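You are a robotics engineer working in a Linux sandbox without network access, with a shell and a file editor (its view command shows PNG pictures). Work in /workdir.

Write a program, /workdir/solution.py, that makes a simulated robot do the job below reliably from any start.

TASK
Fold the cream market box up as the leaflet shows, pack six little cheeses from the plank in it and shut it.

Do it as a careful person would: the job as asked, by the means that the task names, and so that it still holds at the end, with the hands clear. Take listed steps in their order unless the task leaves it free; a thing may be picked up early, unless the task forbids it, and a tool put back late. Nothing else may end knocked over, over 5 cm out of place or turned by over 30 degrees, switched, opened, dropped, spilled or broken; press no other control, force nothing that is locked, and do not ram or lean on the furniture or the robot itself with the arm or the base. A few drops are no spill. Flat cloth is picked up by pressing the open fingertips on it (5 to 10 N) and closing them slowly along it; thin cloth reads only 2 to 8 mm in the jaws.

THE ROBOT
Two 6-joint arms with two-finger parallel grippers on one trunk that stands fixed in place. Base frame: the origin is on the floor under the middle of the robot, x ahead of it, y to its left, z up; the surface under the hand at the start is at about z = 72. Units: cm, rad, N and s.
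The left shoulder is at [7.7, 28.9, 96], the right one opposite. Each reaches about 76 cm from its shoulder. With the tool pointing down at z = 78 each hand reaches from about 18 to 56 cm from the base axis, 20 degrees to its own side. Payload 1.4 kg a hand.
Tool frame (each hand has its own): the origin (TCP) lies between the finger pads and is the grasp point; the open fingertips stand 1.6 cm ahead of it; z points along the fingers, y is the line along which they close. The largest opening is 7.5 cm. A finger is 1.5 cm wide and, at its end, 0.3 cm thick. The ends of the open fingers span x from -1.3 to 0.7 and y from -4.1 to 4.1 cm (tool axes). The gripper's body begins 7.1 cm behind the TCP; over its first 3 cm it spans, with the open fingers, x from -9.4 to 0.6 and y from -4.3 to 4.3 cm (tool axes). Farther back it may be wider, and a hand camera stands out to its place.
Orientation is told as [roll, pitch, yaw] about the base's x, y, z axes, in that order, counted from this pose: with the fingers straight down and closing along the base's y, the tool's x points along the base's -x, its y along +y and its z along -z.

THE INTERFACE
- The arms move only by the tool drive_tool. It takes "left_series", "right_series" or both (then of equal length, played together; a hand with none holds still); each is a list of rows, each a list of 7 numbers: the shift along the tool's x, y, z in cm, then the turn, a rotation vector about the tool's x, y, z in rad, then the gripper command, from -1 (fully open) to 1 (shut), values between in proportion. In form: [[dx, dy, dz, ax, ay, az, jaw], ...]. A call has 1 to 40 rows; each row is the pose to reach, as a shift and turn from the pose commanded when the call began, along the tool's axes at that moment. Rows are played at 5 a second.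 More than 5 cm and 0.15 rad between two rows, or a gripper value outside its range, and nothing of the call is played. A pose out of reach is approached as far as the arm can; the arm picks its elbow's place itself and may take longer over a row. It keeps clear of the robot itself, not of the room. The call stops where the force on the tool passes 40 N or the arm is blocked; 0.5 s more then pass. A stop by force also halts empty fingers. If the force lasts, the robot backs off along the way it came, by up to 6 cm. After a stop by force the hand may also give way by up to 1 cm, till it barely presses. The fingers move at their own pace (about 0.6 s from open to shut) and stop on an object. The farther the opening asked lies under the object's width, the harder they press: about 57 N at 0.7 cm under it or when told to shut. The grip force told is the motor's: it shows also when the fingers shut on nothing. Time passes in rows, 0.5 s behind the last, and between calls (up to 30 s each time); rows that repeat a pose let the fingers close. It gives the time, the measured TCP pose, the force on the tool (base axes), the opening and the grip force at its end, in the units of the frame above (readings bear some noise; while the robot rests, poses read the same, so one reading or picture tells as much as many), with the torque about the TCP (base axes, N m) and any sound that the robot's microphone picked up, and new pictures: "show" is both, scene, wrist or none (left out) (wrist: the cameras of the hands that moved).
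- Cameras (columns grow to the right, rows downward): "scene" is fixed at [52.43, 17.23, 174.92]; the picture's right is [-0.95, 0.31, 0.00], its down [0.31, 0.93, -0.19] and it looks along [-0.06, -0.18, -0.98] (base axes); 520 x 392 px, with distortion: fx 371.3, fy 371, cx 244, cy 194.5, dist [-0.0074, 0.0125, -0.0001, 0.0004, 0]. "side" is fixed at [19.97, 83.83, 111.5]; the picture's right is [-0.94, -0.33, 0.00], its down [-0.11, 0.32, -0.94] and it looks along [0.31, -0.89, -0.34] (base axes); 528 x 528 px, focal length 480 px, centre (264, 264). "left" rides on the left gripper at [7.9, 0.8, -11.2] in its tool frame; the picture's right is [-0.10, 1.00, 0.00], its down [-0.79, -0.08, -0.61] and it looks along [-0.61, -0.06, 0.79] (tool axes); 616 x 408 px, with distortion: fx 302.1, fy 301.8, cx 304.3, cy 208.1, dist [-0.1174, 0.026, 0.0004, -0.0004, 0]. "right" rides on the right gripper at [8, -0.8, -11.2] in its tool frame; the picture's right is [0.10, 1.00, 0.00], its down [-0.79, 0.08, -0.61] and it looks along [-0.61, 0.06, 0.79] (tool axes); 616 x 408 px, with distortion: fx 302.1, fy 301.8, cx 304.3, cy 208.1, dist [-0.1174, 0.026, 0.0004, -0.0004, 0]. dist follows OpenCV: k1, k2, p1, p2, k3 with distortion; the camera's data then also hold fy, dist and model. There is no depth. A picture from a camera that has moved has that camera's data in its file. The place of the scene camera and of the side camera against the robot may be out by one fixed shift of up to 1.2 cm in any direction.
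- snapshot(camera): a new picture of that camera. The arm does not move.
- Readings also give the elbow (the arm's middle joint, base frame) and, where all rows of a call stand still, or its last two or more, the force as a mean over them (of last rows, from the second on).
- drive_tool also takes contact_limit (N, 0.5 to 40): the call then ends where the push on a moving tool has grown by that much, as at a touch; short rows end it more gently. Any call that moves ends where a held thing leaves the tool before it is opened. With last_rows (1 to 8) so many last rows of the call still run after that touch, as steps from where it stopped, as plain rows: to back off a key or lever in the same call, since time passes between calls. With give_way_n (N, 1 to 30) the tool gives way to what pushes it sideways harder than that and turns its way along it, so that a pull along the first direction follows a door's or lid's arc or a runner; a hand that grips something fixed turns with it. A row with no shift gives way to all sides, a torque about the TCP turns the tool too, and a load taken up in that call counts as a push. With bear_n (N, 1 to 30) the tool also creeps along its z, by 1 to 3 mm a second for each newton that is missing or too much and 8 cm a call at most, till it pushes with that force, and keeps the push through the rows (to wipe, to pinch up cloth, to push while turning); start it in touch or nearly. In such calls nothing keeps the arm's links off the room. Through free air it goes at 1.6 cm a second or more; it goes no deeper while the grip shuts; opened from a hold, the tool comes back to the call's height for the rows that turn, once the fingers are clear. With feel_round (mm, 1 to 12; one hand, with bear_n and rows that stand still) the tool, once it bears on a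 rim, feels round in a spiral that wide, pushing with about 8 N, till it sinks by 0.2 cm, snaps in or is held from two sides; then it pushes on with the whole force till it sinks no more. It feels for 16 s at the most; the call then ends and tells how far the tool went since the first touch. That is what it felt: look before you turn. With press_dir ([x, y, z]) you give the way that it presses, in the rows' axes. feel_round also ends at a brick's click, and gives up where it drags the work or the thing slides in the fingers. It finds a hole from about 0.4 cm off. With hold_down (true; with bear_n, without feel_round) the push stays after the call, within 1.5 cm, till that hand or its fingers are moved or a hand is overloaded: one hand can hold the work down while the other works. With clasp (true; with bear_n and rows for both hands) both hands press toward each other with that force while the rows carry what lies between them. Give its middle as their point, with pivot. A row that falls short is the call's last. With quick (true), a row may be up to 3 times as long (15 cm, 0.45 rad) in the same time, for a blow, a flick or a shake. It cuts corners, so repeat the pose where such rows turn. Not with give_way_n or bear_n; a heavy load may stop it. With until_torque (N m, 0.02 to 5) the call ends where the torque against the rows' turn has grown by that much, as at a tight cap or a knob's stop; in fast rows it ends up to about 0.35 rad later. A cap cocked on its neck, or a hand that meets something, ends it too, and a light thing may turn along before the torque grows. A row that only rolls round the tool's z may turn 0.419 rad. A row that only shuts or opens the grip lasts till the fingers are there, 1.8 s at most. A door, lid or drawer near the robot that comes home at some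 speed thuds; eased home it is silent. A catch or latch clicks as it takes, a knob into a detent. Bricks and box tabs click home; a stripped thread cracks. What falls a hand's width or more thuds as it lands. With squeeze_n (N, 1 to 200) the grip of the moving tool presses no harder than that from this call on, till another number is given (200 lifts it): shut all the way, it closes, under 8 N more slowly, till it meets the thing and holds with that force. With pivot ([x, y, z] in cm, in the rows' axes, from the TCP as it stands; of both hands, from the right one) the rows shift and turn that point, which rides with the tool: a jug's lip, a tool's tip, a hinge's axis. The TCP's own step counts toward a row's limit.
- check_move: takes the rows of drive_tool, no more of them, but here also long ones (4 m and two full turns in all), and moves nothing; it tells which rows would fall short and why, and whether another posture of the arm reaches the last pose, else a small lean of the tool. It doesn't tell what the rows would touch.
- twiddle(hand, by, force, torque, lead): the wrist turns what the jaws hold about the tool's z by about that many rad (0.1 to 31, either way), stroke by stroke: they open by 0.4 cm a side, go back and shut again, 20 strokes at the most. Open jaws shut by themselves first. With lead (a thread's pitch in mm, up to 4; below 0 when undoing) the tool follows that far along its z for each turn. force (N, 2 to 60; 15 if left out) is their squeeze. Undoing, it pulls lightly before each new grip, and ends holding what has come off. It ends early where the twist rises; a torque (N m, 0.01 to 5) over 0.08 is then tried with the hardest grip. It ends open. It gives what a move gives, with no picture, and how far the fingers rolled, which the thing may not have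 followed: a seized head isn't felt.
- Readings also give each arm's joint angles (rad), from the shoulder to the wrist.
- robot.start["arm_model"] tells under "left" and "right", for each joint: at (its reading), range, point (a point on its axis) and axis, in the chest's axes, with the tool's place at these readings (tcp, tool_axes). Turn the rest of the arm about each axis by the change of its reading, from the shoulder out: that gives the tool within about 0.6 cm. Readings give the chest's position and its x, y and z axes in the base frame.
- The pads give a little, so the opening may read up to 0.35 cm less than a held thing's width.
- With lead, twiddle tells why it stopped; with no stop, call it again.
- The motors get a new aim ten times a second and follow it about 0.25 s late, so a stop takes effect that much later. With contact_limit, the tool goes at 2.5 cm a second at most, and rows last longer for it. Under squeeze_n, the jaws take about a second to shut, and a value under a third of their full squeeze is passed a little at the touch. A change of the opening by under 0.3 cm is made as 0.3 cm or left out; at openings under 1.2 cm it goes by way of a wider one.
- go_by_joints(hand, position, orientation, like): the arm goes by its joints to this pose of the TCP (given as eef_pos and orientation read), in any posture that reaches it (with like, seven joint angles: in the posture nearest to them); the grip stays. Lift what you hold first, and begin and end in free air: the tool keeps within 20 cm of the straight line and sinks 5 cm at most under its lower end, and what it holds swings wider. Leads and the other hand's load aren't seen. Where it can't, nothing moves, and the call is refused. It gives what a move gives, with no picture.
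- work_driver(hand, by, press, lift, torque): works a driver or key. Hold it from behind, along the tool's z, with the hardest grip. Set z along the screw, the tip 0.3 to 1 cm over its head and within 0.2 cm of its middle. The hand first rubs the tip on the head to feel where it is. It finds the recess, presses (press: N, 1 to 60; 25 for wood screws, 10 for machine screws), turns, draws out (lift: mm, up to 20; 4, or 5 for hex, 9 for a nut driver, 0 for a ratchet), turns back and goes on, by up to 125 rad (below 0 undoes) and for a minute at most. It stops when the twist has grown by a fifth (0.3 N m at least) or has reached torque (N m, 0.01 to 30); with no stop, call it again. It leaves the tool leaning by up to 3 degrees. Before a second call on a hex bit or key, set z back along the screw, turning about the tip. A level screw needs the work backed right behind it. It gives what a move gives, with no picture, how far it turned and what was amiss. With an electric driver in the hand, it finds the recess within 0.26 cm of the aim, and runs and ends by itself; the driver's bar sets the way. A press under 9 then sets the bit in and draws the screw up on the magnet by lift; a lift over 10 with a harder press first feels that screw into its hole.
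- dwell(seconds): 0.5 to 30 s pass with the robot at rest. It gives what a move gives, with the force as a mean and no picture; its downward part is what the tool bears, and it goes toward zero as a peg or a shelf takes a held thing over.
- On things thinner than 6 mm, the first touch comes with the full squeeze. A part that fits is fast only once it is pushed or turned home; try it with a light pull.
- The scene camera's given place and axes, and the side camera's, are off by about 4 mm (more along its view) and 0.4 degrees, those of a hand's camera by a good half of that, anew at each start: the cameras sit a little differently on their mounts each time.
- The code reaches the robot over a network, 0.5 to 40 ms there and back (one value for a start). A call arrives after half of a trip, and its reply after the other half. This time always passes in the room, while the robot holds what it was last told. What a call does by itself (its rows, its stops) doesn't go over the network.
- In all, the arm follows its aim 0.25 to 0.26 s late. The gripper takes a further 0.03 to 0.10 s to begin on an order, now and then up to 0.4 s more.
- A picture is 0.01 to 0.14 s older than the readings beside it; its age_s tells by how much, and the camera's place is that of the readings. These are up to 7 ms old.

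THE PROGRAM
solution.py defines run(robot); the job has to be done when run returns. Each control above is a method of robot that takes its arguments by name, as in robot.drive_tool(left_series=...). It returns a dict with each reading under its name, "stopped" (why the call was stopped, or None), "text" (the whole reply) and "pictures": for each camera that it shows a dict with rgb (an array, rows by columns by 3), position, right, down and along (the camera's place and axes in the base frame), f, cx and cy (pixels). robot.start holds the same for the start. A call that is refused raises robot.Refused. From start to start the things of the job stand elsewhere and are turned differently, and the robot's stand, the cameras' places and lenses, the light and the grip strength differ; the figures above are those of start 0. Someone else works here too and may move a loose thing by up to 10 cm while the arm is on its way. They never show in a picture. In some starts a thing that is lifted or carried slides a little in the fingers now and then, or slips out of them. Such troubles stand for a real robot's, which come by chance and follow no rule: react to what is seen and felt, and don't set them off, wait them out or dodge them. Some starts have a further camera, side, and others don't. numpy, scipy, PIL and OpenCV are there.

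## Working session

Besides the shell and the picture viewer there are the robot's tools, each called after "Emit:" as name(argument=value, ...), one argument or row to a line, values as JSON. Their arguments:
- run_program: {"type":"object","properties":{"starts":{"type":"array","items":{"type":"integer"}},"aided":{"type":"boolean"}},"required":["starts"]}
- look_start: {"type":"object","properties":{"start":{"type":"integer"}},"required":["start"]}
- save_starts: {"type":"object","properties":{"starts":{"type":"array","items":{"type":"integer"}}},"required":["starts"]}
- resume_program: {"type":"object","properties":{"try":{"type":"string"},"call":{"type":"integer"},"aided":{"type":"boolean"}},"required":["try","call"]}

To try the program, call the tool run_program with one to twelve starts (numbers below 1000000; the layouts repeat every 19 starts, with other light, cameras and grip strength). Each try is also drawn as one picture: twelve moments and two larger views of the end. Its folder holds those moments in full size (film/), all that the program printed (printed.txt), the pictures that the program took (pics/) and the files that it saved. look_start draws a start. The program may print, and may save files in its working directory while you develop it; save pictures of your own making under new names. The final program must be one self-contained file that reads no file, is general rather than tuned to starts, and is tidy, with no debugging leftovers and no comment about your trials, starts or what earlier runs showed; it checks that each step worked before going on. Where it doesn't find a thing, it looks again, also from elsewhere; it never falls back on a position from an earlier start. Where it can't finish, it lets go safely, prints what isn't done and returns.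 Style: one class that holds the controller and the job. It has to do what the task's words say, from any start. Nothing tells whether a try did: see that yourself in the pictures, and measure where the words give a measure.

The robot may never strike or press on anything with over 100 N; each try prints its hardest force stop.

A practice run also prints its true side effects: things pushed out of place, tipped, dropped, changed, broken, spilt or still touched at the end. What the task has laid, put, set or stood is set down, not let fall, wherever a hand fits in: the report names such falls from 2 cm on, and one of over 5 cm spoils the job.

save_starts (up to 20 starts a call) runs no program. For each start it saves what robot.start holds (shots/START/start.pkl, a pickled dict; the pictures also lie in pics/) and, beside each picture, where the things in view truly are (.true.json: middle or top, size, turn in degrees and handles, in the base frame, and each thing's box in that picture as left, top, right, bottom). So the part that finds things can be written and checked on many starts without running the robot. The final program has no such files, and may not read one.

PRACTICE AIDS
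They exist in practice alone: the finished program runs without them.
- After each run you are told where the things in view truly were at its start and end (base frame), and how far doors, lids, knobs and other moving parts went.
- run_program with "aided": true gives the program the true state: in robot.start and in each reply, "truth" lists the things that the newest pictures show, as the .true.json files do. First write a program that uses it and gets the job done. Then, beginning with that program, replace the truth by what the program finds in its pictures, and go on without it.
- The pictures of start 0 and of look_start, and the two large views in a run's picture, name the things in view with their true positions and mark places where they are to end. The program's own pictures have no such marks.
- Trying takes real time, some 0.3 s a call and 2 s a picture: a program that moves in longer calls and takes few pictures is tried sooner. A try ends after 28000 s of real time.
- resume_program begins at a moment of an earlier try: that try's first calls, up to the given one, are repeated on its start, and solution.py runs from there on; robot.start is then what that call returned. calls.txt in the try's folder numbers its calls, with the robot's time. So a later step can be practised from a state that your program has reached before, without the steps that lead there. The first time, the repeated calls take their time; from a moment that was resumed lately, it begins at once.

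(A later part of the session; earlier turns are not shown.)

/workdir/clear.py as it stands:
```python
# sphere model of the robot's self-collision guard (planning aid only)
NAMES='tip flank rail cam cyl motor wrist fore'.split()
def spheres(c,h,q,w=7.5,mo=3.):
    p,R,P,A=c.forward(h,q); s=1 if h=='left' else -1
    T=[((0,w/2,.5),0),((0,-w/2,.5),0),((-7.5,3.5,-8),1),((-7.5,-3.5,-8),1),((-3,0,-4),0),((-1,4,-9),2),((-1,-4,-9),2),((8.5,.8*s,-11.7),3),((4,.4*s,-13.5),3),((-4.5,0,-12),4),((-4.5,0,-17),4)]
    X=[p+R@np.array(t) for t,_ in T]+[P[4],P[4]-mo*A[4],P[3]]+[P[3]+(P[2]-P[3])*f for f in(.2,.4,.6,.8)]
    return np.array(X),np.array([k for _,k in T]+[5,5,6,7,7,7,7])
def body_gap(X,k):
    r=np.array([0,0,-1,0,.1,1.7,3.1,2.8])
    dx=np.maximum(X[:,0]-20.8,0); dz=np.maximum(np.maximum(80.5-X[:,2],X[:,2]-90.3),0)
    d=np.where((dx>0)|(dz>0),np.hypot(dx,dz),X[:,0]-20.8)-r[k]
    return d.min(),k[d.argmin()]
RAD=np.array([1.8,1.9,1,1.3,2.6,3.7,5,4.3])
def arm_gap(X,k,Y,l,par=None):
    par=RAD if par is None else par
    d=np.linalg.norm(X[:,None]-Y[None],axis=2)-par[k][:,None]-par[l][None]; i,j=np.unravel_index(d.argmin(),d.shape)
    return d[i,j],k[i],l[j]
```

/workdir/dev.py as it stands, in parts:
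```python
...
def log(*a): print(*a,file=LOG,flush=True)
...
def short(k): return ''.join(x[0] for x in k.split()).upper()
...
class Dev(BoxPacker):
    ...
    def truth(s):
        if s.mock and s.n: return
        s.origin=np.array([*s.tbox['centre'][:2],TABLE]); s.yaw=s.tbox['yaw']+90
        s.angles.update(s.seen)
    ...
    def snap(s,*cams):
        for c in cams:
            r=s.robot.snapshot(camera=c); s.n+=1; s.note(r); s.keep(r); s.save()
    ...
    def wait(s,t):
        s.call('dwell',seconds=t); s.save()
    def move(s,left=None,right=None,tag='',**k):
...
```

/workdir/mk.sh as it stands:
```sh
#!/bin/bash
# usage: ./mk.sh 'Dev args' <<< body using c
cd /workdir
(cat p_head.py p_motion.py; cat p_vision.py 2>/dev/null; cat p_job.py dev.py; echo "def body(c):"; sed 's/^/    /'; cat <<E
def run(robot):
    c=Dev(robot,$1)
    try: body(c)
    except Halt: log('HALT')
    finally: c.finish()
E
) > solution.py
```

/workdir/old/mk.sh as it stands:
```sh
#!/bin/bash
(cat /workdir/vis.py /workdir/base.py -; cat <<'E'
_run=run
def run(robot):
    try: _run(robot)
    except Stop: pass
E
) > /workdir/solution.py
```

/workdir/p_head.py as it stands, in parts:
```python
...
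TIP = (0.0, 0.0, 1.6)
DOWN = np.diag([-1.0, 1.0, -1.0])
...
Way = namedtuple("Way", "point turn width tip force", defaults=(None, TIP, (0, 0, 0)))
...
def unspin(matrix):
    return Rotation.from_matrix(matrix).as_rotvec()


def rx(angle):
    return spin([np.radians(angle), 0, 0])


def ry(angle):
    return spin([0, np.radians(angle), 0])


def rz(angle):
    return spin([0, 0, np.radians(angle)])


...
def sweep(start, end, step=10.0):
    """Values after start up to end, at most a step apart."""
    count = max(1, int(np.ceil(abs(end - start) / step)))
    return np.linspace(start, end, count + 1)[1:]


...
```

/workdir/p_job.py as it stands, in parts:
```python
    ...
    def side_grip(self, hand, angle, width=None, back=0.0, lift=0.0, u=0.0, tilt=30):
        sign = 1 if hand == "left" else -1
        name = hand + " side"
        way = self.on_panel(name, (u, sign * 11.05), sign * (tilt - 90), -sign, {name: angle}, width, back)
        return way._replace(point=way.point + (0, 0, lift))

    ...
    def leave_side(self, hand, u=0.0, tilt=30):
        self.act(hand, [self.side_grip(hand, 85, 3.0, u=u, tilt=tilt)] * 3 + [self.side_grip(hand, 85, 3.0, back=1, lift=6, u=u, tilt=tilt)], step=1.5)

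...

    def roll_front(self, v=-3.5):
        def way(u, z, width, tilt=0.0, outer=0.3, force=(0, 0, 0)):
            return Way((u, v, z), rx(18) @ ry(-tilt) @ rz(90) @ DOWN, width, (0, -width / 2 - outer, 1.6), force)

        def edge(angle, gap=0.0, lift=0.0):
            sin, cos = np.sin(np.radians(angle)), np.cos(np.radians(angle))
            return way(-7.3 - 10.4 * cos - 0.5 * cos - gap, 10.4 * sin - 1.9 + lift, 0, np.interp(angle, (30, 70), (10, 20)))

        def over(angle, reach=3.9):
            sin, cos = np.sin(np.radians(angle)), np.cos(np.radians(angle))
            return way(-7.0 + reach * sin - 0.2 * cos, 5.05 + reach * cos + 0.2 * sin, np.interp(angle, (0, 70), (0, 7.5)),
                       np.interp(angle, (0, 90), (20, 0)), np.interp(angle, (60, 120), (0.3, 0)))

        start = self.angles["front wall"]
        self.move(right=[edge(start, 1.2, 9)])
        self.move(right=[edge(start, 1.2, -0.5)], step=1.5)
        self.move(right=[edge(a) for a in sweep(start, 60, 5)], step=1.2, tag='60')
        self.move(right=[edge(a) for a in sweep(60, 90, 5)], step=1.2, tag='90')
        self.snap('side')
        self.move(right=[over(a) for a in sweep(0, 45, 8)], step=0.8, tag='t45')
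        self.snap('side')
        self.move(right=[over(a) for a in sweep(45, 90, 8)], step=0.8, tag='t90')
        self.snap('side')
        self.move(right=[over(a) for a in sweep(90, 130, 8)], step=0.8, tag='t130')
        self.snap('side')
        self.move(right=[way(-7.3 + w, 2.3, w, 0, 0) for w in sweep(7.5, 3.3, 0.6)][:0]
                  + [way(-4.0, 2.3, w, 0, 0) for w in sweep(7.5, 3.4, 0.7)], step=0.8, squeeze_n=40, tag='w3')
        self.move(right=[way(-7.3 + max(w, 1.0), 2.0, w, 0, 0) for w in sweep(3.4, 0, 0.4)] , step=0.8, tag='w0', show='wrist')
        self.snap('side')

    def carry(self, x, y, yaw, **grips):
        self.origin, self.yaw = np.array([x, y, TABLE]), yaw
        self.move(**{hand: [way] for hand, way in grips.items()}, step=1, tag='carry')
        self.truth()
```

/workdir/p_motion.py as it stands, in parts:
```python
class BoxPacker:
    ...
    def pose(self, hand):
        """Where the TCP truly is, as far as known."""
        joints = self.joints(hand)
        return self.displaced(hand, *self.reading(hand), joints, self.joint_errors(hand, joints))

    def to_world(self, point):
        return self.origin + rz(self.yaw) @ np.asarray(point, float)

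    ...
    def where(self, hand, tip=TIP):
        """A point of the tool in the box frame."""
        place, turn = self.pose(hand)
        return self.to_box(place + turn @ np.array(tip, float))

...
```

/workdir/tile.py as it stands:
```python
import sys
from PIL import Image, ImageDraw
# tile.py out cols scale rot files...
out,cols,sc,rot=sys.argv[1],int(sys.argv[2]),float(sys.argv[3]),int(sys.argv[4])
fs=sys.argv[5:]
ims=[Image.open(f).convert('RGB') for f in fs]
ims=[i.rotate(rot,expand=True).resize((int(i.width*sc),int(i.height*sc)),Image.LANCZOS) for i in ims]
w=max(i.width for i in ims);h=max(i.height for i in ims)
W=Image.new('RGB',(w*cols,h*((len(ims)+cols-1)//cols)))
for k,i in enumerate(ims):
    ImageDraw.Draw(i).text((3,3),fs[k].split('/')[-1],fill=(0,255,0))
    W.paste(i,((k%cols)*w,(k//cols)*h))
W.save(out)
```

Emit:
resume_program(
  try="runs/036_start0",
  call=112,
  aided=true,
)

```text
start 0: the program ran to its end; ended at 318 s after 9 calls; force stops 0; side effects: cheese box roll is still touched; cheese box left side is still touched; picture: runs/037_start0/film.png
truly, at the start (base frame, cm): cream market box middle [41.6, 13.0, 72.1], turned -88.0 degrees; little cheese middle [45.0, -17.7, 74.2], turned 120.0 degrees; cream market box inside top [41.8, 13.0, 72.3], turned -88.0 degrees; little cheese middle [36.8, -17.7, 74.2], turned -5.0 degrees; little cheese middle [36.8, -9.3, 74.2], turned -59.0 degrees; little cheese middle [53.2, -17.7, 74.2], turned 66.0 degrees; little cheese middle [45.0, -9.3, 74.2], turned -162.0 degrees; little cheese middle [53.2, -9.3, 74.2], turned -56.0 degrees; plank middle [45.0, -13.5, 72.5], turned -90.0 degrees; cream market box front wall middle [32.0, 12.6, 72.1], turned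 to -0.0 degrees (shut 90.0, open 0.0); cream market box wall top middle [29.2, 12.5, 72.1], turned to 0.0 degrees (shut 90.0, open 0.0); cream market box inner wall middle [26.5, 12.4, 72.1], turned to 0.0 degrees (shut 90.0, open 0.0); cream market box right front ear middle [32.4, 0.5, 72.1], turned to -0.0 degrees (shut 90.0, open 0.0); cream market box right side middle [42.1, 0.9, 72.1], turned to 0.0 degrees (shut 90.0, open 0.0); cream market box left front ear middle [31.4, 24.7, 72.1], turned to -0.0 degrees (shut 90.0, open 0.0); cream market box left side middle [41.2, 25.1, 72.1], turned to -0.0 degrees (shut 90.0, open 0.0)
truly, at the end (base frame, cm): cream market box middle [48.8, 11.8, 72.2], turned -87.0 degrees; little cheese middle [45.0, -17.7, 74.2], turned 120.0 degrees; cream market box inside top [49.0, 11.8, 72.3], turned -87.0 degrees; little cheese middle [36.8, -17.7, 74.2], turned -5.0 degrees; little cheese middle [36.8, -9.3, 74.2], turned -59.0 degrees; little cheese middle [53.2, -17.7, 74.2], turned 66.0 degrees; little cheese middle [45.0, -9.3, 74.2], turned -162.0 degrees; little cheese middle [53.2, -9.3, 74.2], turned -56.0 degrees; cream market box left side middle [48.3, 21.5, 74.6], turned to 89.5 degrees (shut 90.0, open 0.0); cream market box wall top middle [42.0, 11.4, 77.2], turned to 70.2 degrees (shut 90.0, open 0.0); cream market box right front ear middle [42.4, 4.6, 74.7], turned to 89.6 degrees (shut 90.0, open 0.0); cream market box inner wall middle [42.4, 11.5, 74.9], turned to 106.5 degrees (shut 90.0, open 0.0); cream market box front wall middle [41.7, 11.4, 74.6], turned to 89.6 degrees (shut 90.0, open 0.0); cream market box left back ear middle [55.8, 19.1, 74.6], turned to 78.8 degrees (shut 90.0, open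 0.0); cream market box left front ear middle [41.6, 18.2, 74.6], turned to 89.6 degrees (shut 90.0, open 0.0); cream market box right side middle [49.3, 2.1, 74.6], turned to 88.3 degrees (shut 90.0, open 0.0)
truly, parts that move: cream market box front wall turns from 90 (shut) to 0 (open) degrees: -0 at the start, -0 to 90.2 on the way, 89.6 at the end; cream market box wall top turns from 90 (shut) to 0 (open) degrees: 0 at the start, 0 to 89.9 on the way, 70.2 at the end; cream market box inner wall turns from 90 (shut) to 0 (open) degrees: 0 at the start, 0 to 109.9 on the way, 106.5 at the end; cream market box right front ear turns from 90 (shut) to 0 (open) degrees: -0 at the start, -0 to 89.7 on the way, 89.6 at the end; cream market box right side turns from 90 (shut) to 0 (open) degrees: 0 at the start, 0 to 89.2 on the way, 88.3 at the end; cream market box left front ear turns from 90 (shut) to 0 (open) degrees: -0 at the start, -0 to 89.7 on the way, 89.6 at the end; cream market box left side turns from 90 (shut) to 0 (open) degrees: -0 at the start, -0 to 91.1 on the way, 89.5 at the end; cream market box left back ear turns from 90 (shut) to 0 (open) degrees: 78.8 at the start, 78.8 to 78.8 on the way, 78.8 at the end
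```

```bash
cd /workdir; ./lg 260; python3 tile.py tmp/t.png 2 1 0 runs/036_start0/pics/*right.png runs/037_start0/pics/*right.png; ls runs/036_start0/pics runs/037_start0/pics
```

```text
/workdir/runs/037_start0
113  r(-6.5 -3.9 8.0) d(0.2 0.1 0.5) F(2.8 1.8 -0.2) B(0.0 0.0)+0/0 LS=90 WT=70 RFE=90 LBE=79 IW=108 LFE=90 FW=90 RS=88 
114  r(-6.7 -4.0 5.7) d(0.0 -0.0 0.3) F(0.6 0.7 0.2) B(0.0 0.0)+0/0 LS=90 WT=70 RFE=90 IW=108 FW=90 LBE=79 LFE=90 RS=88 
115  r(-6.7 -4.2 5.3) d(-0.0 -0.2 0.1) F(2.2 1.8 5.7) B(0.0 0.0)+0/0 LS=90 WT=70 RFE=90 IW=107 FW=90 LBE=79 LFE=90 RS=88 
116  r(-6.7 -4.2 5.2) d(-0.0 -0.2 -0.0) F(1.6 0.7 10.7) B(0.0 0.0)+0/0 LS=90 WT=70 RFE=90 IW=107 FW=90 LBE=79 LFE=90 RS=88 
117  r(-6.8 -4.2 4.9) d(-0.1 -0.2 -0.3) F(-2.0 -0.8 14.3) B(0.0 0.0)+0/0 LS=90 WT=70 RFE=90 IW=107 FW=90 LBE=79 LFE=90 RS=88 
118  r(-6.9 -4.3 4.6) d(-0.2 -0.3 -0.6) F(2.5 2.1 22.2) B(0.0 0.0)+0/0 LS=90 WT=71 RFE=90 IW=106 FW=90 LBE=79 LFE=90 RS=88 
119  r(-7.2 -4.5 3.8) d(-0.5 -0.5 -1.4) F(-0.4 -0.7 27.9) B(0.0 0.0)+0/0 LS=90 WT=71 RFE=90 IW=106 FW=90 LBE=79 LFE=90 RS=88 
120  r(-7.1 -3.8 5.4) d(-0.4 0.2 -3.6) F(-2.4 -2.2 -0.5) B(0.0 0.0)+0/0 LS=90 WT=70 RFE=90 IW=107 FW=90 LBE=79 LFE=90 RS=88 stopped in row 1 (right hand): the arm was blocked; the commanded pose is now the measured one
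{'front wall': 89.6, 'wall top': 70.2, 'inner wall': 106.5, 'right front ear': 89.6, 'right side': 88.3, 'left front ear': 89.6, 'left side': 89.5, 'left back ear': 78.8, 'right back ear': 82.6, 'back wall': -0.1, 'right lid wing': 0.3, 'lid': 0.0, 'left lid w
runs/036_start0/pics:
147_right.json
147_right.png
148_right.json
148_right.png

runs/037_start0/pics:
159_right.json
159_right.png
```

View /workdir/tmp/t.png

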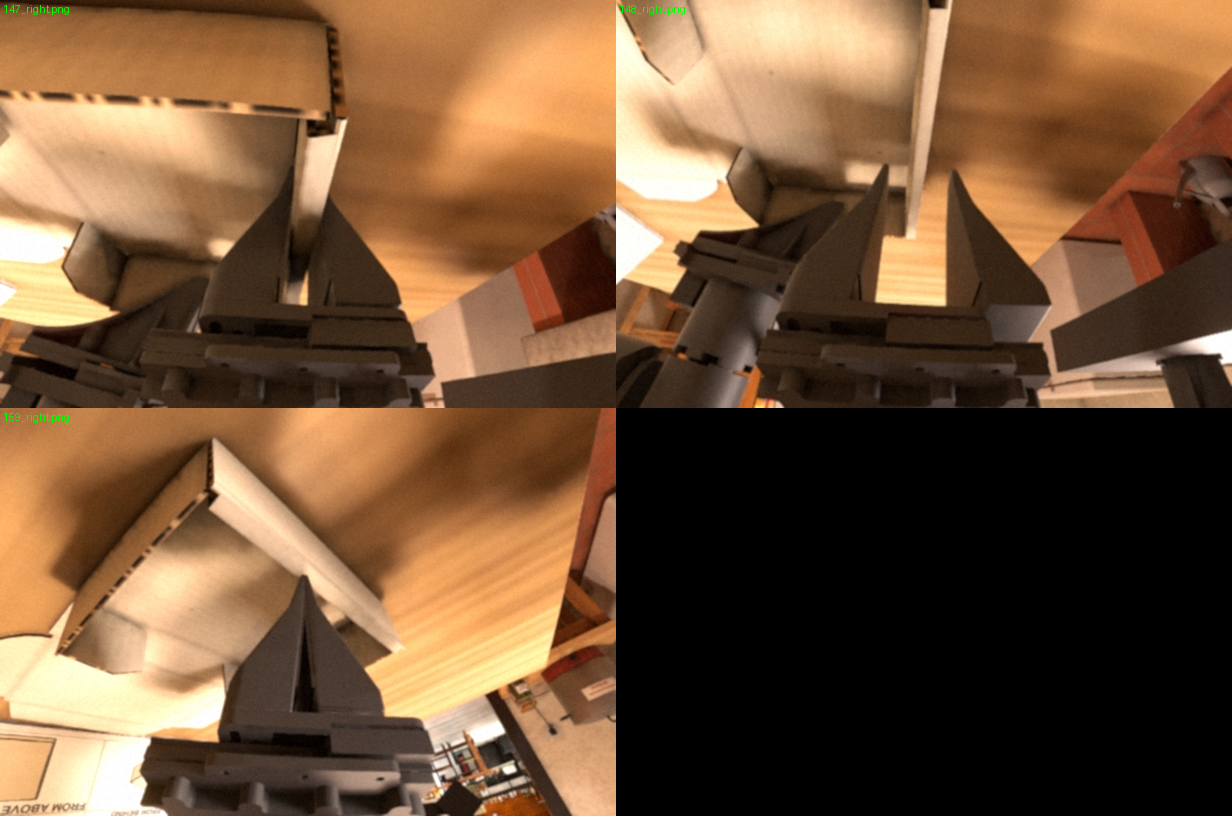

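```bash
cd /workdir; ls tmp/*.png | head -80; cat tile.py; sed -n 1,60p vis.py
```

```text
tmp/L_005_left.png
tmp/L_006_left.png
tmp/L_007_left.png
tmp/L_008_left.png
tmp/L_012_left.png
tmp/L_013_left.png
tmp/L_015_left.png
tmp/L_016_left.png
tmp/all_scene.png
tmp/o.png
tmp/s.png
tmp/s0_left.png
tmp/s0_right.png
tmp/s0_scene.png
tmp/s0_side.png
tmp/t.png
import sys
from PIL import Image, ImageDraw
# tile.py out cols scale rot files...
out,cols,sc,rot=sys.argv[1],int(sys.argv[2]),float(sys.argv[3]),int(sys.argv[4])
fs=sys.argv[5:]
ims=[Image.open(f).convert('RGB') for f in fs]
ims=[i.rotate(rot,expand=True).resize((int(i.width*sc),int(i.height*sc)),Image.LANCZOS) for i in ims]
w=max(i.width for i in ims);h=max(i.height for i in ims)
W=Image.new('RGB',(w*cols,h*((len(ims)+cols-1)//cols)))
for k,i in enumerate(ims):
    ImageDraw.Draw(i).text((3,3),fs[k].split('/')[-1],fill=(0,255,0))
    W.paste(i,((k%cols)*w,(k//cols)*h))
W.save(out)
import numpy as np, cv2
from scipy.spatial.transform import Rotation as Rot
def rot(axis,deg): return Rot.from_rotvec(np.radians(deg)*np.array(axis,float)).as_matrix()
def mirror(p): return [(u,-v) for u,v in p]
def whole(p): return p+mirror(p)[::-1]
THICK=.3
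EAR=[(6.8,9.95),(12.6,9.95),(12.6,13.25),(10.7,14.3),(6.8,14.3)]
WING=[(12.7,9.2),(24.65,9.2),(23.25,13.25),(17.2,13.25),(14.9,11.98),(13.37,10.58)]
SIDE=[(-6.8,9.65),(6.8,9.65),(6.8,14.52),(-6.8,14.52)]
FEAR=[(-6.8,9.95),(-12.75,9.95),(-12.75,13.25),(-10.8,14.3),(-6.8,14.3)]
PANELS={
 'base':(None,None,None,whole([(-7.15,9.65),(7.15,9.65)])),
 'LS':('base',(0,9.65),(1,0,0),SIDE),'RS':('base',(0,-9.65),(-1,0,0),mirror(SIDE)),
 'LFE':('LS',(-6.8,0),(0,1,0),FEAR),'RFE':('RS',(-6.8,0),(0,1,0),mirror(FEAR)),
 'LBE':('LS',(6.8,0),(0,-1,0),EAR),'RBE':('RS',(6.8,0),(0,-1,0),mirror(EAR)),
 'FW':('base',(-7.15,0),(0,1,0),whole([(-12.05,9.65),(-7.15,9.65)])),
 'WT':('FW',(-12.05,0),(0,1,0),whole([(-12.75,9.35),(-12.05,9.35)])),
 'IW':('WT',(-12.75,0),(0,1,0),whole([(-17.45,3.7),(-17.75,3.8),(-17.75,6.8),(-17.45,6.9),(-17.45,9.1),(-12.75,9.35)])),
 'BW':('base',(7.15,0),(0,-1,0),whole([(7.15,9.65),(12.1,9.65)])),
 'L':('BW',(12.1,0),(0,-1,0),whole([(12.1,9.2),(25.35,9.2)])),
 'LLW':('L',(0,9.2),(1,0,0),WING),'RLW':('L',(0,-9.2),(-1,0,0),mirror(WING)),
 'LF':('L',(25.35,0),(0,-1,0),whole([(25.35,8.65),(29.5,7.45)]))}
def frames(ang):
    F={}
    for k,(par,piv,ax,_) in PANELS.items():
        if par is None: F[k]=(np.eye(3),np.array([0,0,THICK/2])); continue
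        R,t=F[par]; Q=rot(ax,ang.get(k,0)); c=np.array([*piv,0.])
        F[k]=(R@Q,t+R@(c-Q@c))
    return F
def inside(poly,p):
    a=np.array(poly); b=np.roll(a,-1,0); x,y=p[:,:1],p[:,1:2]
    cross=((a[:,1]>y)!=(b[:,1]>y))&(x<(b[:,0]-a[:,0])*(y-a[:,1])/(b[:,1]-a[:,1]+1e-12)+a[:,0])
    return cross.sum(1)%2==1
def outline(step=.5):
    S={}
    for k,(_,_,_,poly) in PANELS.items():
        a=np.array(poly,float); out=[]
        for p,q in zip(a,np.roll(a,-1,0)):
            L=np.linalg.norm(q-p); n=int(round(L/step))
            if L<.65: continue
            d=(q-p)/L; m=np.array([d[1],-d[0]])
            if inside(poly,((p+q)/2+.02*m)[None])[0]: m=-m
            for s in (np.arange(n)+.5)/n:
                x=p+(q-p)*s; kind=0
                for k2,(_,_,_,p2) in PANELS.items():
                    if k2!=k and inside(p2,(x+.05*m)[None])[0]: kind=2 if PANELS[k][0]==k2 else 3 if PANELS[k2][0]==k else kind
                    elif k2!=k and kind==0 and inside(p2,(x+.4*m)[None])[0]: kind=1
                out.append([*x,*m,kind])
        S[k]=np.array(out)
    slots=[[u,s*v,m,0,1] for s in(1,-1) for v in np.arange(3.9,6.8,.4) for u,m in((-6.7,1),(-6.2,-1))]+[[-6.45,s*v,0,s*m,0] for s in(1,-1) for v,m in((3.5,1),(7.1,-1))]*2
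    S['base']=np.vstack([S['base'],slots])
    return S
OUT=outline()
def project(c,q):
    d=c.get('dist',[0]*5); x=q[...,0]/q[...,2];y=q[...,1]/q[...,2];r=x*x+y*y;k=1+d[0]*r+d[1]*r*r
    return np.stack([(x*k+2*d[2]*x*y+d[3]*(r+2*x*x))*c['f']+c['cx'],(y*k+d[2]*(r+2*y*y)+2*d[3]*x*y)*c.get('fy',c['f'])+c['cy']],-1)
def campose(c):
    U,_,V=np.linalg.svd(np.array([c['right'],c['down'],c['along']]).T); return np.array(c['position'],float),U@V
def fitflat(c,p,R,sig=(1.5,.07),ranges=(30,20,12,8,5,3,3),draw=None):
    """camera pose (p,R) in the box frame refined on the flat blank"""
```

```bash
cd /workdir; ./mk.sh 'resume=(36,109)' <<'EOF'
c.truth()
def way(u,z,w,v=-3.0,f=(0,0,0)): return Way((u,v,z),rx(18)@rz(90)@DOWN,w,TIP,f)
def L(): log('   ',c.reply['right_finger_force'],{short(k):c.seen.get(k) for k in('front wall','wall top','inner wall','right side','left side')})
L(); log(list(c.reply))
for s in (25,12,6,3):
    c.move(right=[way(-6.8,.5,0)]*5,squeeze_n=s); L()
c.move(right=[way(-6.8,.5,1.5)]*3+[way(-6.8,2.5,1.5)],step=1); L()
c.move(right=[way(-6.8,2.5,0)]*7,squeeze_n=12); L()
for f in (6,12,18,24):
    c.move(right=[way(-6.8,2.3,0,f=(0,0,-f))],step=1); L()
c.move(right=[way(-6.8,1.5,0)],step=1); L()
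c.move(right=[way(-6.8,1.5,3)]*4+[way(-6.8,9,3)],step=1.5); L()
EOF
python3 dry.py 0 2>&1 | tail -1
```

```text
dry ok
```

Emit:
resume_program(
  try="runs/036_start0",
  call=109,
  aided=true,
)

```text
start 0: the program ran to its end; ended at 319 s after 12 calls; force stops 0; side effects: cheese box left side is still touched; picture: runs/038_start0/film.png
truly, at the start (base frame, cm): cream market box middle [41.6, 13.0, 72.1], turned -88.0 degrees; little cheese middle [45.0, -17.7, 74.2], turned 120.0 degrees; cream market box inside top [41.8, 13.0, 72.3], turned -88.0 degrees; little cheese middle [36.8, -17.7, 74.2], turned -5.0 degrees; little cheese middle [36.8, -9.3, 74.2], turned -59.0 degrees; little cheese middle [53.2, -17.7, 74.2], turned 66.0 degrees; little cheese middle [45.0, -9.3, 74.2], turned -162.0 degrees; little cheese middle [53.2, -9.3, 74.2], turned -56.0 degrees; plank middle [45.0, -13.5, 72.5], turned -90.0 degrees; cream market box front wall middle [32.0, 12.6, 72.1], turned to -0.0 degrees (shut 90.0, open 0.0); cream market box wall top middle [29.2, 12.5, 72.1], turned to 0.0 degrees (shut 90.0, open 0.0); cream market box inner wall middle [26.5, 12.4, 72.1], turned to 0.0 degrees (shut 90.0, open 0.0); cream market box right front ear middle [32.4, 0.5, 72.1], turned to -0.0 degrees (shut 90.0, open 0.0); cream market box right side middle [42.1, 0.9, 72.1], turned to 0.0 degrees (shut 90.0, open 0.0); cream market box left front ear middle [31.4, 24.7, 72.1], turned to -0.0 degrees (shut 90.0, open 0.0); cream market box left side middle [41.2, 25.1, 72.1], turned to -0.0 degrees (shut 90.0, open 0.0)
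truly, at the end (base frame, cm): cream market box middle [48.9, 11.7, 72.2], turned -87.0 degrees; little cheese middle [45.0, -17.7, 74.2], turned 120.0 degrees; cream market box inside top [49.1, 11.8, 72.3], turned -87.0 degrees; little cheese middle [36.8, -17.7, 74.2], turned -5.0 degrees; little cheese middle [36.8, -9.3, 74.2], turned -59.0 degrees; little cheese middle [53.2, -17.7, 74.2], turned 66.0 degrees; little cheese middle [45.0, -9.3, 74.2], turned -162.0 degrees; little cheese middle [53.2, -9.3, 74.2], turned -56.0 degrees; cream market box left side middle [48.4, 21.4, 74.6], turned to 89.5 degrees (shut 90.0, open 0.0); cream market box wall top middle [42.1, 11.3, 77.1], turned to 80.2 degrees (shut 90.0, open 0.0); cream market box left back ear middle [55.9, 19.1, 74.6], turned to 78.8 degrees (shut 90.0, open 0.0); cream market box left front ear middle [41.7, 18.1, 74.6], turned to 89.6 degrees (shut 90.0, open 0.0); cream market box inner wall middle [42.5, 11.4, 74.8], turned to 98.8 degrees (shut 90.0, open 0.0); cream market box front wall middle [41.8, 11.3, 74.6], turned to 89.5 degrees (shut 90.0, open 0.0); cream market box right front ear middle [42.5, 4.6, 74.7], turned to 89.6 degrees (shut 90.0, open 0.0); cream market box right side middle [49.5, 2.1, 74.6], turned to 88.8 degrees (shut 90.0, open 0.0)
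truly, parts that move: cream market box front wall turns from 90 (shut) to 0 (open) degrees: -0 at the start, -0 to 90.2 on the way, 89.5 at the end; cream market box wall top turns from 90 (shut) to 0 (open) degrees: 0 at the start, 0 to 89.9 on the way, 80.2 at the end; cream market box inner wall turns from 90 (shut) to 0 (open) degrees: 0 at the start, 0 to 109.9 on the way, 98.8 at the end; cream market box right front ear turns from 90 (shut) to 0 (open) degrees: -0 at the start, -0 to 89.8 on the way, 89.6 at the end; cream market box right side turns from 90 (shut) to 0 (open) degrees: 0 at the start, 0 to 89.2 on the way, 88.8 at the end; cream market box left front ear turns from 90 (shut) to 0 (open) degrees: -0 at the start, -0 to 89.8 on the way, 89.6 at the end; cream market box left side turns from 90 (shut) to 0 (open) degrees: -0 at the start, -0 to 91.1 on the way, 89.5 at the end; cream market box left back ear turns from 90 (shut) to 0 (open) degrees: 78.8 at the start, 78.8 to 78.8 on the way, 78.8 at the end
```

```bash
cd /workdir; ./lg 460 | sed 's/ B(.*[0-9] *\(stopped\|$\)/ \1/'
```

```text
/workdir/runs/038_start0
    56.7 {'FW': 90.0, 'WT': 70.3, 'IW': 109.9, 'RS': 88.3, 'LS': 89.5}
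['stopped', 'text', 'time_s', 'left_eef_pos', 'left_orientation', 'left_force', 'left_mean force', 'left_wrist_torque', 'left_grip_width', 'left_finger_force', 'left_joint angles', 'left_elbow', 'right_eef_pos', 'right_orientation', 'right_force', 'right_mean force', 'right_wrist_torque', 'right_grip_width', 'right_finger_force', 'right_joint angles', 'right_elbow', "right joints allow a turn about the tool's z of", 'chest position', 'chest axes', 'truth',
110  r(-7.3 -2.8 0.5) d(-0.5 0.2 -0.0) F(-1.8 -0.1 -0.4) w0.87 
    25.0 {'FW': 90.0, 'WT': 70.7, 'IW': 109.5, 'RS': 88.4, 'LS': 89.6}
111  r(-7.3 -2.8 0.4) d(-0.5 0.2 -0.1) F(-0.4 1.4 0.0) w0.91 
    12.6 {'FW': 90.0, 'WT': 71.0, 'IW': 109.1, 'RS': 88.4, 'LS': 89.5}
112  r(-7.3 -2.8 0.4) d(-0.5 0.2 -0.1) F(-1.3 -0.1 0.6) w0.91 
    7.1 {'FW': 89.9, 'WT': 71.1, 'IW': 109.0, 'RS': 88.4, 'LS': 89.5}
113  r(-7.3 -2.8 0.4) d(-0.5 0.2 -0.1) F(-1.9 -0.3 0.7) w0.91 
    6.7 {'FW': 89.9, 'WT': 71.1, 'IW': 109.0, 'RS': 88.4, 'LS': 89.5}
114  r(-7.3 -3.1 2.0) d(-0.5 -0.1 -0.5) F(2.1 1.6 -0.6) 
    0.0 {'FW': 89.8, 'WT': 69.7, 'IW': 108.6, 'RS': 88.4, 'LS': 89.4}
115  r(-7.3 -3.1 2.0) d(-0.5 -0.1 -0.5) F(-0.1 0.5 -0.1) w0.91 
    13.3 {'FW': 90.2, 'WT': 70.2, 'IW': 109.8, 'RS': 88.3, 'LS': 89.5}
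116  r(-7.3 -3.1 1.8) d(-0.5 -0.1 -0.5) F(0.4 0.6 5.2) w0.91 
    13.5 {'FW': 90.0, 'WT': 70.5, 'IW': 109.6, 'RS': 88.4, 'LS': 89.4}
117  r(-7.5 -3.1 1.5) d(-0.7 -0.1 -0.8) F(-1.7 -0.9 9.1) w0.91 
    13.8 {'FW': 90.0, 'WT': 71.3, 'IW': 108.9, 'RS': 88.4, 'LS': 89.5}
118  r(-7.5 -3.2 1.4) d(-0.7 -0.2 -0.9) F(2.4 3.0 15.3) w0.91 
    14.8 {'FW': 90.0, 'WT': 78.4, 'IW': 102.0, 'RS': 88.7, 'LS': 89.5}
119  r(-7.6 -3.3 1.0) d(-0.8 -0.3 -1.3) F(0.8 2.4 18.1) w0.91 B(0.1 -0.0)+0/0 LS=90 IW=100 FW=90 RFE=90 WT=81 LBE=79 LFE=90 RS=89  heard: click, click
    14.4 {'FW': 90.0, 'WT': 80.8, 'IW': 99.6, 'RS': 88.8, 'LS': 89.5}
120  r(-7.3 -3.1 1.7) d(-0.5 -0.1 0.2) F(0.4 0.1 0.3) w0.91 
    14.6 {'FW': 90.0, 'WT': 80.8, 'IW': 99.6, 'RS': 88.8, 'LS': 89.5}
121  r(-7.0 -3.1 8.5) d(-0.2 -0.1 -0.5) F(-1.7 -0.7 -1.2) 
    0.0 {'FW': 89.5, 'WT': 80.2, 'IW': 98.8, 'RS': 88.8, 'LS': 89.5}
```

```bash
cd /workdir; python3 - <<'E'
s=open('p_job.py').read()
a=s.index("    def roll_front"); b=s.index("    def carry")
s=s[:a]+'''    def roll_front(self, v=-3.0):
        def way(u, z, width, tilt=0.0, outer=0.3, force=(0, 0, 0)):
            return Way((u, v, z), rx(18) @ ry(-tilt) @ rz(90) @ DOWN, width, (0, -width / 2 - outer, 1.6), force)

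        def edge(angle, gap=0.0, lift=0.0):
            sin, cos = np.sin(np.radians(angle)), np.cos(np.radians(angle))
            return way(-7.3 - 10.9 * cos - gap, 10.4 * sin - 1.9 + lift, 0, np.interp(angle, (30, 70), (10, 20)),
                       force=(np.interp(angle, (30, 90), (0, 2.5)), 0, 0))

        def over(angle, reach=3.8):
            sin, cos = np.sin(np.radians(angle)), np.cos(np.radians(angle))
            u = -7.0 + reach * sin - 0.2 * cos + np.interp(angle, (0, 20, 90, 130), (0, 0.6, 0.5, 0.5))
            width = np.interp(angle, (0, 60, 95, 125), (0, 6.5, 6.5, 4.3)) if angle < 125 else u + 7.4
            push = np.interp(angle, (0, 20, 120, 150), (2.5, 4.5, 5.0, 3.0))
            return way(u, 5.05 + reach * cos + 0.2 * sin, width, np.interp(angle, (0, 90), (20, 0)),
                       np.interp(angle, (60, 120), (0.3, 0)), (push * max(cos, 0), 0, -push * max(sin, 0.8 * (angle > 90))))

        def grip(z, width, down=0.0, u=-6.8):
            return Way((u, v, z), rx(18) @ rz(90) @ DOWN, width, TIP, (0, 0, -down))

        start = self.angles["front wall"]
        self.move(right=[edge(start, 1.2, 9)])
        self.move(right=[edge(start, 1.2, -0.5)], step=1.5)
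        self.move(right=[edge(a) for a in sweep(start, 90, 5)], step=1.2, tag='90')
        self.move(right=[over(a) for a in sweep(0, 45, 8)], step=0.8, tag='t45')
        self.move(right=[over(a) for a in sweep(45, 90, 8)], step=0.8, tag='t90')
        self.move(right=[over(a) for a in sweep(90, 120, 6)], step=0.8, tag='t120')
        self.move(right=[over(a) for a in sweep(120, 145, 6)], step=0.8, tag='t145')
        self.move(right=[grip(0.7, 3.4, 2.5, -5.6)] * 3, step=0.8, tag='low')
        self.move(right=[grip(0.7, 0, 1)] * 8, squeeze_n=200, tag='shut')
        self.move(right=[grip(0.7, 1.6)] * 3 + [grip(3.5, 1.6)], step=1)
        self.move(right=[grip(3.5, 0)] * 7, squeeze_n=20)
        self.move(right=[grip(2.5, 0, 30), grip(2.5, 0)], tag='drag')
        self.move(right=[grip(2.5, 2.5)] * 3 + [grip(7, 2.5)], step=1.5)
        press = [Way((-6.8, v, z), rx(18) @ rz(45) @ DOWN, 0, TIP, (0, 0, -f)) for z, f in ((7, 0), (5.3, 0), (5.3, 25), (5.3, 0), (8, 0))]
        self.move(right=press, step=1, tag='press')

    def pitch_back(self, top=72):
        grip = self.side_grip("left", 90, u=2, tilt=48, lift=0.4)

        def ways(angles):
            tipped = [self.tipped(grip, (7.15, 0, 0), ry(a)) for a in angles]
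            return [way._replace(point=way.point - (a / 5.3, 0, 0)) for way, a in zip(tipped, angles)]

        for part in (sweep(0, 20, 4), sweep(20, 40, 4), sweep(40, top, 4)):
            self.move(ways(part), step=2, tag='pitch')
        self.wait(10)
        self.move(ways(sweep(top, 0, 4)), step=2, tag='unpitch')

'''+s[b:]
open('p_job.py','w').write(s)
E
./mk.sh 'resume=(34,79)' <<'EOF'
c.truth()
c.roll_front()
c.move(right=[Way((-8,-25,16),rz(20)@DOWN)])
c.leave_side('left',0,-10); c.truth()
g=lambda w,b=0,l=0: c.side_grip('left',90,w,b,.4+l,2,48)
c.move([g(3.5,0,7)]); c.move([g(3.5)],step=1.5); c.move([g(0)]*5,squeeze_n=200)
c.pitch_back()
c.snap('side')
log(c.true)
EOF
python3 dry.py 0
```

```text
call 4 arms 2.7 fore-motor @4;
call 5 arms 2.6 fore-motor @1;
call 7 arms 2.9 rail-flank @1;
call 8 arms 2.8 rail-flank @2;
call 10 arms 2.5 fore-motor @6;
call 11 arms 2.5 fore-motor @1;
call 12 right table 0.9 rail @12; arms 2.9 fore-motor @24;
call 13 arms 1.6 fore-motor @6;
call 14 arms 1.6 fore-motor @1;
call 16 left joint 1.1 j3 @8;
call 22 left joint 0.1 j3 @8;
call 24 left joint 2.2 j3 @1;
dry ok
```

```bash
cd /workdir; sed -i 's|way.point - (a / 5.3, 0, 0)|way.point - (a / 4.0, 0, 0)|' p_job.py solution.py; sed -i 's/^    c.roll_front()/    c.strict=False; c.roll_front()/' solution.py; python3 dry.py 0 | tail -3
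```

```text
call 14 arms 1.6 fore-motor @1;
call 16 left joint 1.1 j3 @8;
dry ok
```

Emit:
resume_program(
  try="runs/034_start0",
  call=79,
  aided=true,
)

```text
start 0: the program ran to its end; ended at 323 s after 25 calls; force stops 0; side effects: cheese box left side is still touched; picture: runs/039_start0/film.png
truly, at the start (base frame, cm): cream market box middle [41.6, 13.0, 72.1], turned -88.0 degrees; little cheese middle [45.0, -17.7, 74.2], turned 120.0 degrees; cream market box inside top [41.8, 13.0, 72.3], turned -88.0 degrees; little cheese middle [36.8, -17.7, 74.2], turned -5.0 degrees; little cheese middle [36.8, -9.3, 74.2], turned -59.0 degrees; little cheese middle [53.2, -17.7, 74.2], turned 66.0 degrees; little cheese middle [45.0, -9.3, 74.2], turned -162.0 degrees; little cheese middle [53.2, -9.3, 74.2], turned -56.0 degrees; plank middle [45.0, -13.5, 72.5], turned -90.0 degrees; cream market box front wall middle [32.0, 12.6, 72.1], turned to -0.0 degrees (shut 90.0, open 0.0); cream market box wall top middle [29.2, 12.5, 72.1], turned to 0.0 degrees (shut 90.0, open 0.0); cream market box inner wall middle [26.5, 12.4, 72.1], turned to 0.0 degrees (shut 90.0, open 0.0); cream market box right front ear middle [32.4, 0.5, 72.1], turned to -0.0 degrees (shut 90.0, open 0.0); cream market box right side middle [42.1, 0.9, 72.1], turned to 0.0 degrees (shut 90.0, open 0.0); cream market box left front ear middle [31.4, 24.7, 72.1], turned to -0.0 degrees (shut 90.0, open 0.0); cream market box left side middle [41.2, 25.1, 72.1], turned to -0.0 degrees (shut 90.0, open 0.0)
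truly, at the end (base frame, cm): cream market box middle [48.3, 11.4, 72.2], turned -89.0 degrees; little cheese middle [45.0, -17.7, 74.2], turned 120.0 degrees; cream market box inside top [48.5, 11.4, 72.4], turned -89.0 degrees; little cheese middle [36.8, -17.7, 74.2], turned -5.0 degrees; little cheese middle [36.8, -9.3, 74.2], turned -59.0 degrees; little cheese middle [53.2, -17.7, 74.2], turned 66.0 degrees; little cheese middle [45.0, -9.3, 74.2], turned -162.0 degrees; little cheese middle [53.2, -9.3, 74.2], turned -56.0 degrees; cream market box left side middle [48.1, 21.1, 74.8], turned to 87.9 degrees (shut 90.0, open 0.0); cream market box left back ear middle [55.4, 18.5, 74.8], turned to 80.7 degrees (shut 90.0, open 0.0); cream market box left front ear middle [41.1, 18.1, 74.8], turned to 85.2 degrees (shut 90.0, open 0.0); cream market box back wall middle [57.6, 11.5, 73.4], turned to 28.3 degrees (shut 90.0, open 0.0); cream market box inner wall middle [39.9, 11.2, 78.1], turned to 39.5 degrees (shut 90.0, open 0.0); cream market box front wall middle [39.5, 11.3, 74.1], turned to 48.1 degrees (shut 90.0, open 0.0); cream market box wall top middle [37.9, 11.2, 76.2], turned to 53.7 degrees (shut 90.0, open 0.0); cream market box left lid wing middle [65.7, 22.7, 78.0], turned to 1.4 degrees (shut 90.0, open 0.0)
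truly, parts that move: cream market box front wall turns from 90 (shut) to 0 (open) degrees: -0 at the start, -0 to 90.8 on the way, 48.1 at the end; cream market box wall top turns from 90 (shut) to 0 (open) degrees: 0 at the start, 0 to 97.9 on the way, 53.7 at the end; cream market box inner wall turns from 90 (shut) to 0 (open) degrees: 0 at the start, 0 to 69.7 on the way, 39.5 at the end; cream market box right front ear turns from 90 (shut) to 0 (open) degrees: -0 at the start, -0 to 97.5 on the way, 82.2 at the end; cream market box right side turns from 90 (shut) to 0 (open) degrees: 0 at the start, 0 to 90.3 on the way, 83.3 at the end; cream market box left front ear turns from 90 (shut) to 0 (open) degrees: -0 at the start, -0 to 94.3 on the way, 85.2 at the end; cream market box left side turns from 90 (shut) to 0 (open) degrees: -0 at the start, -0 to 90 on the way, 87.9 at the end; cream market box right back ear turns from 90 (shut) to 0 (open) degrees: 82.7 at the start, 82.7 to 82.7 on the way, 82.7 at the end
```

```bash
cd /workdir; ./lg 260
```

```text
/workdir/runs/039_start0
80  r(-18.0 -3.1 12.4) d(-0.1 -0.1 0.1) F(-0.9 -2.5 -0.2) B(0.0 0.0)+0/1 LS=89 LBE=79 LFE=83 FW=30 RFE=82 
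81  r(-18.0 -2.9 3.2) d(-0.1 0.1 0.3) F(0.2 0.4 0.4) B(0.0 0.0)+0/1 LS=89 LBE=79 LFE=83 FW=30 RFE=82 
82 90 r(-6.9 -3.5 8.7) d(0.4 -0.5 0.2) F(-2.0 0.3 -0.1) B(0.1 -0.0)+0/1 LS=89 IW=4 WT=5 RFE=89 LBE=79 LFE=90 FW=89 RS=81 
83 t45 r(-4.0 -3.7 8.1) d(-0.1 -0.7 0.2) F(-5.8 -4.4 4.5) B(1.0 -0.0)+2/0 LS=89 IW=13 WT=27 RFE=93 LBE=79 FW=91 LFE=94 RS=81 
84 t90 r(-2.9 -3.5 5.1) d(-0.2 -0.5 -0.2) F(0.1 -0.4 5.2) B(1.1 0.1)+2/0 LS=89 WT=80 IW=12 RFE=98 FW=91 LBE=79 LFE=92 RS=88 
85 t120 r(-3.3 -3.4 4.0) d(-0.2 -0.4 0.7) F(-2.0 -1.5 5.9) B(1.0 0.1)+2/0 LS=90 WT=96 IW=14 RFE=93 FW=91 LBE=79 LFE=91 RS=90 
86 t145 r(-3.8 -3.1 3.6) d(0.3 -0.1 1.5) F(0.2 -0.8 7.7) B(0.9 0.2)+1/0 LS=90 WT=98 IW=20 RFE=91 FW=90 LBE=79 LFE=90 RS=90 
87 low r(-5.5 -3.0 3.0) d(0.1 -0.0 2.3) F(-1.2 -2.1 7.7) w3.27 B(0.9 0.2)+1/0 LS=90 WT=98 IW=30 RFE=90 FW=90 LBE=79 LFE=90 RS=90 
88 shut r(-6.3 -2.9 2.9) d(0.5 0.1 2.2) F(-2.2 -2.3 9.7) w1.48 B(0.9 0.3)+1/0 LS=90 WT=91 RFE=90 IW=70 FW=89 LBE=79 LFE=90 RS=89 
89  r(-6.4 -2.8 3.3) d(0.4 0.2 -0.2) F(2.2 3.5 -2.5) B(0.6 0.1)+1/1 LS=90 WT=92 IW=68 FW=89 RFE=90 LBE=79 LFE=90 RS=90 
90  r(-6.5 -2.9 3.2) d(0.3 0.1 -0.3) F(-1.6 -0.4 -1.2) w1.67 B(0.6 0.1)+1/1 LS=90 WT=92 IW=69 FW=89 RFE=90 LBE=79 LFE=90 RS=90 
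91 drag r(-6.3 -2.8 2.8) d(0.5 0.2 0.3) F(-3.1 -2.8 -0.1) w1.67 B(0.8 0.2)+0/0 LS=89 WT=92 IW=70 FW=89 RFE=90 LBE=79 LFE=90 RS=89 
92  r(-6.8 -3.1 6.3) d(-0.0 -0.1 -0.7) F(-0.4 0.7 -0.8) B(0.7 -0.0)+0/0 LS=88 IW=42 WT=61 RFE=86 FW=67 LBE=79 LFE=88 RS=84 
93 press r(-7.2 -3.0 7.4) d(-0.4 -0.0 -0.6) F(0.5 -0.2 0.0) B(0.7 -0.0)+0/0 LS=89 IW=40 WT=54 RFE=82 LBE=79 FW=48 LFE=86 RS=83 
94  r(-8.1 -24.9 15.8) d(-0.1 0.1 -0.2) F(2.2 0.8 0.5) B(0.7 -0.0)+0/0 LS=89 LBE=79 LFE=86 IW=40 FW=48 WT=54 
95  l(0.1 10.0 8.0) d(-0.1 0.1 -0.6) F(-3.7 -0.1 -0.7) B(0.7 -0.0)+0/0 LS=84 LFE=83 LBE=79 IW=40 FW=48 WT=54 
96  l(1.9 9.7 8.7) d(-0.1 0.0 -0.2) F(2.0 -0.3 -1.1) B(0.0 0.0)+0/0 LS=84 LBE=79 LFE=83 IW=40 FW=48 WT=54 
97  l(1.9 9.6 2.0) d(-0.1 -0.0 0.1) F(0.0 0.5 1.4) B(0.0 0.0)+0/0 LS=84 LBE=79 LFE=83 IW=40 FW=48 WT=54 
98  l(1.9 9.6 2.0) d(-0.1 -0.0 0.1) F(-0.2 0.9 1.2) w0.23 B(0.0 0.0)+1/0 LS=89 LBE=79 LFE=86 IW=40 FW=48 WT=54 
99 pitch l(-1.0 9.6 4.1) d(1.0 -0.1 0.5) F(-1.2 0.4 0.7) w0.23 B(-3.5 -0.2)+1/18 LS=89 LBE=79 LFE=86 BW=10 IW=40 FW=48 WT=54 
100 pitch l(-3.9 9.1 5.5) d(1.7 -0.6 0.7) F(-2.6 -0.1 1.6) w0.23 B(-6.7 -0.6)+0/36 LS=88 LBE=79 LFE=85 BW=24 IW=40 FW=48 WT=54 
101 pitch l(-9.8 9.3 5.8) d(0.8 -0.3 0.3) F(1.6 0.2 0.3) w0.23 B(-12.7 -0.4)+0/71 LS=89 LBE=88 LFE=86 BW=65 IW=40 FW=48 WT=54 
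103 unpitch l(1.9 9.4 2.2) d(-0.1 -0.2 0.2) F(-0.4 0.6 1.1) w0.23 B(-0.0 -0.2)+0/0 LS=88 LBE=81 LFE=85 BW=28 IW=40 FW=48 WT=54 
{'front wall': 48.1, 'wall top': 53.7, 'inner wall': 39.5, 'right front ear': 82.2, 'right side': 83.3, 'left front ear': 85.2, 'left side': 87.9, 'left back ear': 80.7, 'right back ear': 82.7, 'back wall': 28.3, 'right lid wing': 0.3, 'lid': 0.0, 'left lid wi
```

```bash
cd /workdir; python3 - <<'E'
s=open('p_job.py').read()
a=s.index("        def over(angle, reach=3.8)"); b=s.index("        def grip(z, width, down")
s=s[:a]+'''        def over(angle, reach=4.2):
            sin, cos = np.sin(np.radians(angle)), np.cos(np.radians(angle))
            u = -7.15 + 0.5 * sin + reach * sin - 0.2 * cos + np.interp(angle, (0, 20), (0, 0.5))
            push = np.interp(angle, (0, 20), (2.5, 4.5))
            return way(u, 5.05 + reach * cos + 0.2 * sin, np.interp(angle, (0, 60), (0, 6.0)), np.interp(angle, (0, 70), (20, 0)),
                       0.3, (push * cos, 0, -push * sin))

        def inward(angle, reach=3.6):
            sin, cos = np.sin(np.radians(angle)), np.cos(np.radians(angle))
            u = -6.45 + reach * sin - 0.15 * cos
            width = u + 7.4 + np.interp(angle, (100, 130), (1.4, 0))
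            return way(u, 5.0 + reach * cos + 0.15 * sin, width, 0, 0, (0, 0, -np.interp(angle, (100, 125, 150), (6, 8, 4))))

'''+s[b:]
a=s.index("        self.move(right=[over(a) for a in sweep(0, 45"); b=s.index("        self.move(right=[grip(0.7, 0, 1)]")
s=s[:a]+'''        self.move(right=[over(a) for a in sweep(0, 70, 8)], step=0.8, tag='t70')
        self.follow("left", held)
        self.move(right=[inward(100)], step=0.8, tag='t100')
        self.follow("left", held)
        self.move(right=[inward(a) for a in sweep(100, 125, 6)], step=0.8, tag='t125')
        self.move(right=[inward(a) for a in sweep(125, 145, 6)], step=0.8, tag='t145')
        self.move(right=[grip(0.7, 3.8, 2.5, -5.4)] * 3, step=0.8, tag='low')
'''+s[b:]
s=s.replace('''        start = self.angles["front wall"]
''','''        start, held = self.angles["front wall"], self.held("left")
''')
s=s.replace("    def carry",'''    def held(self, hand):
        place, turn = self.pose(hand)
        return self.where(hand), rz(-self.yaw) @ turn

    def follow(self, hand, held):
        place, turn = self.pose(hand)
        self.yaw += np.degrees(unspin(turn @ (rz(self.yaw) @ held[1]).T)[2])
        self.origin[:2] += (place + turn @ np.array(TIP) - self.to_world(held[0]))[:2]

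    def carry''')
open('p_job.py','w').write(s)
E
./mk.sh 'resume=(34,79)' <<'EOF'
c.truth(); c.strict=False
c.roll_front()
c.move(right=[Way((-8,-25,16),rz(20)@DOWN)])
c.leave_side('left',0,-10); c.truth()
g=lambda w,b=0,l=0: c.side_grip('left',90,w,b,.4+l,2,48)
c.move([g(3.5,0,7)]); c.move([g(3.5)],step=1.5); c.move([g(0)]*5,squeeze_n=200)
c.pitch_back(76)
c.snap('side')
log(c.true)
EOF
python3 dry.py 0 | tail -4
```

```text
call 14 arms 1.6 fore-motor @1;
call 16 left joint 1.1 j3 @8;
call 22 left joint 2.5 j3 @9;
dry ok
```

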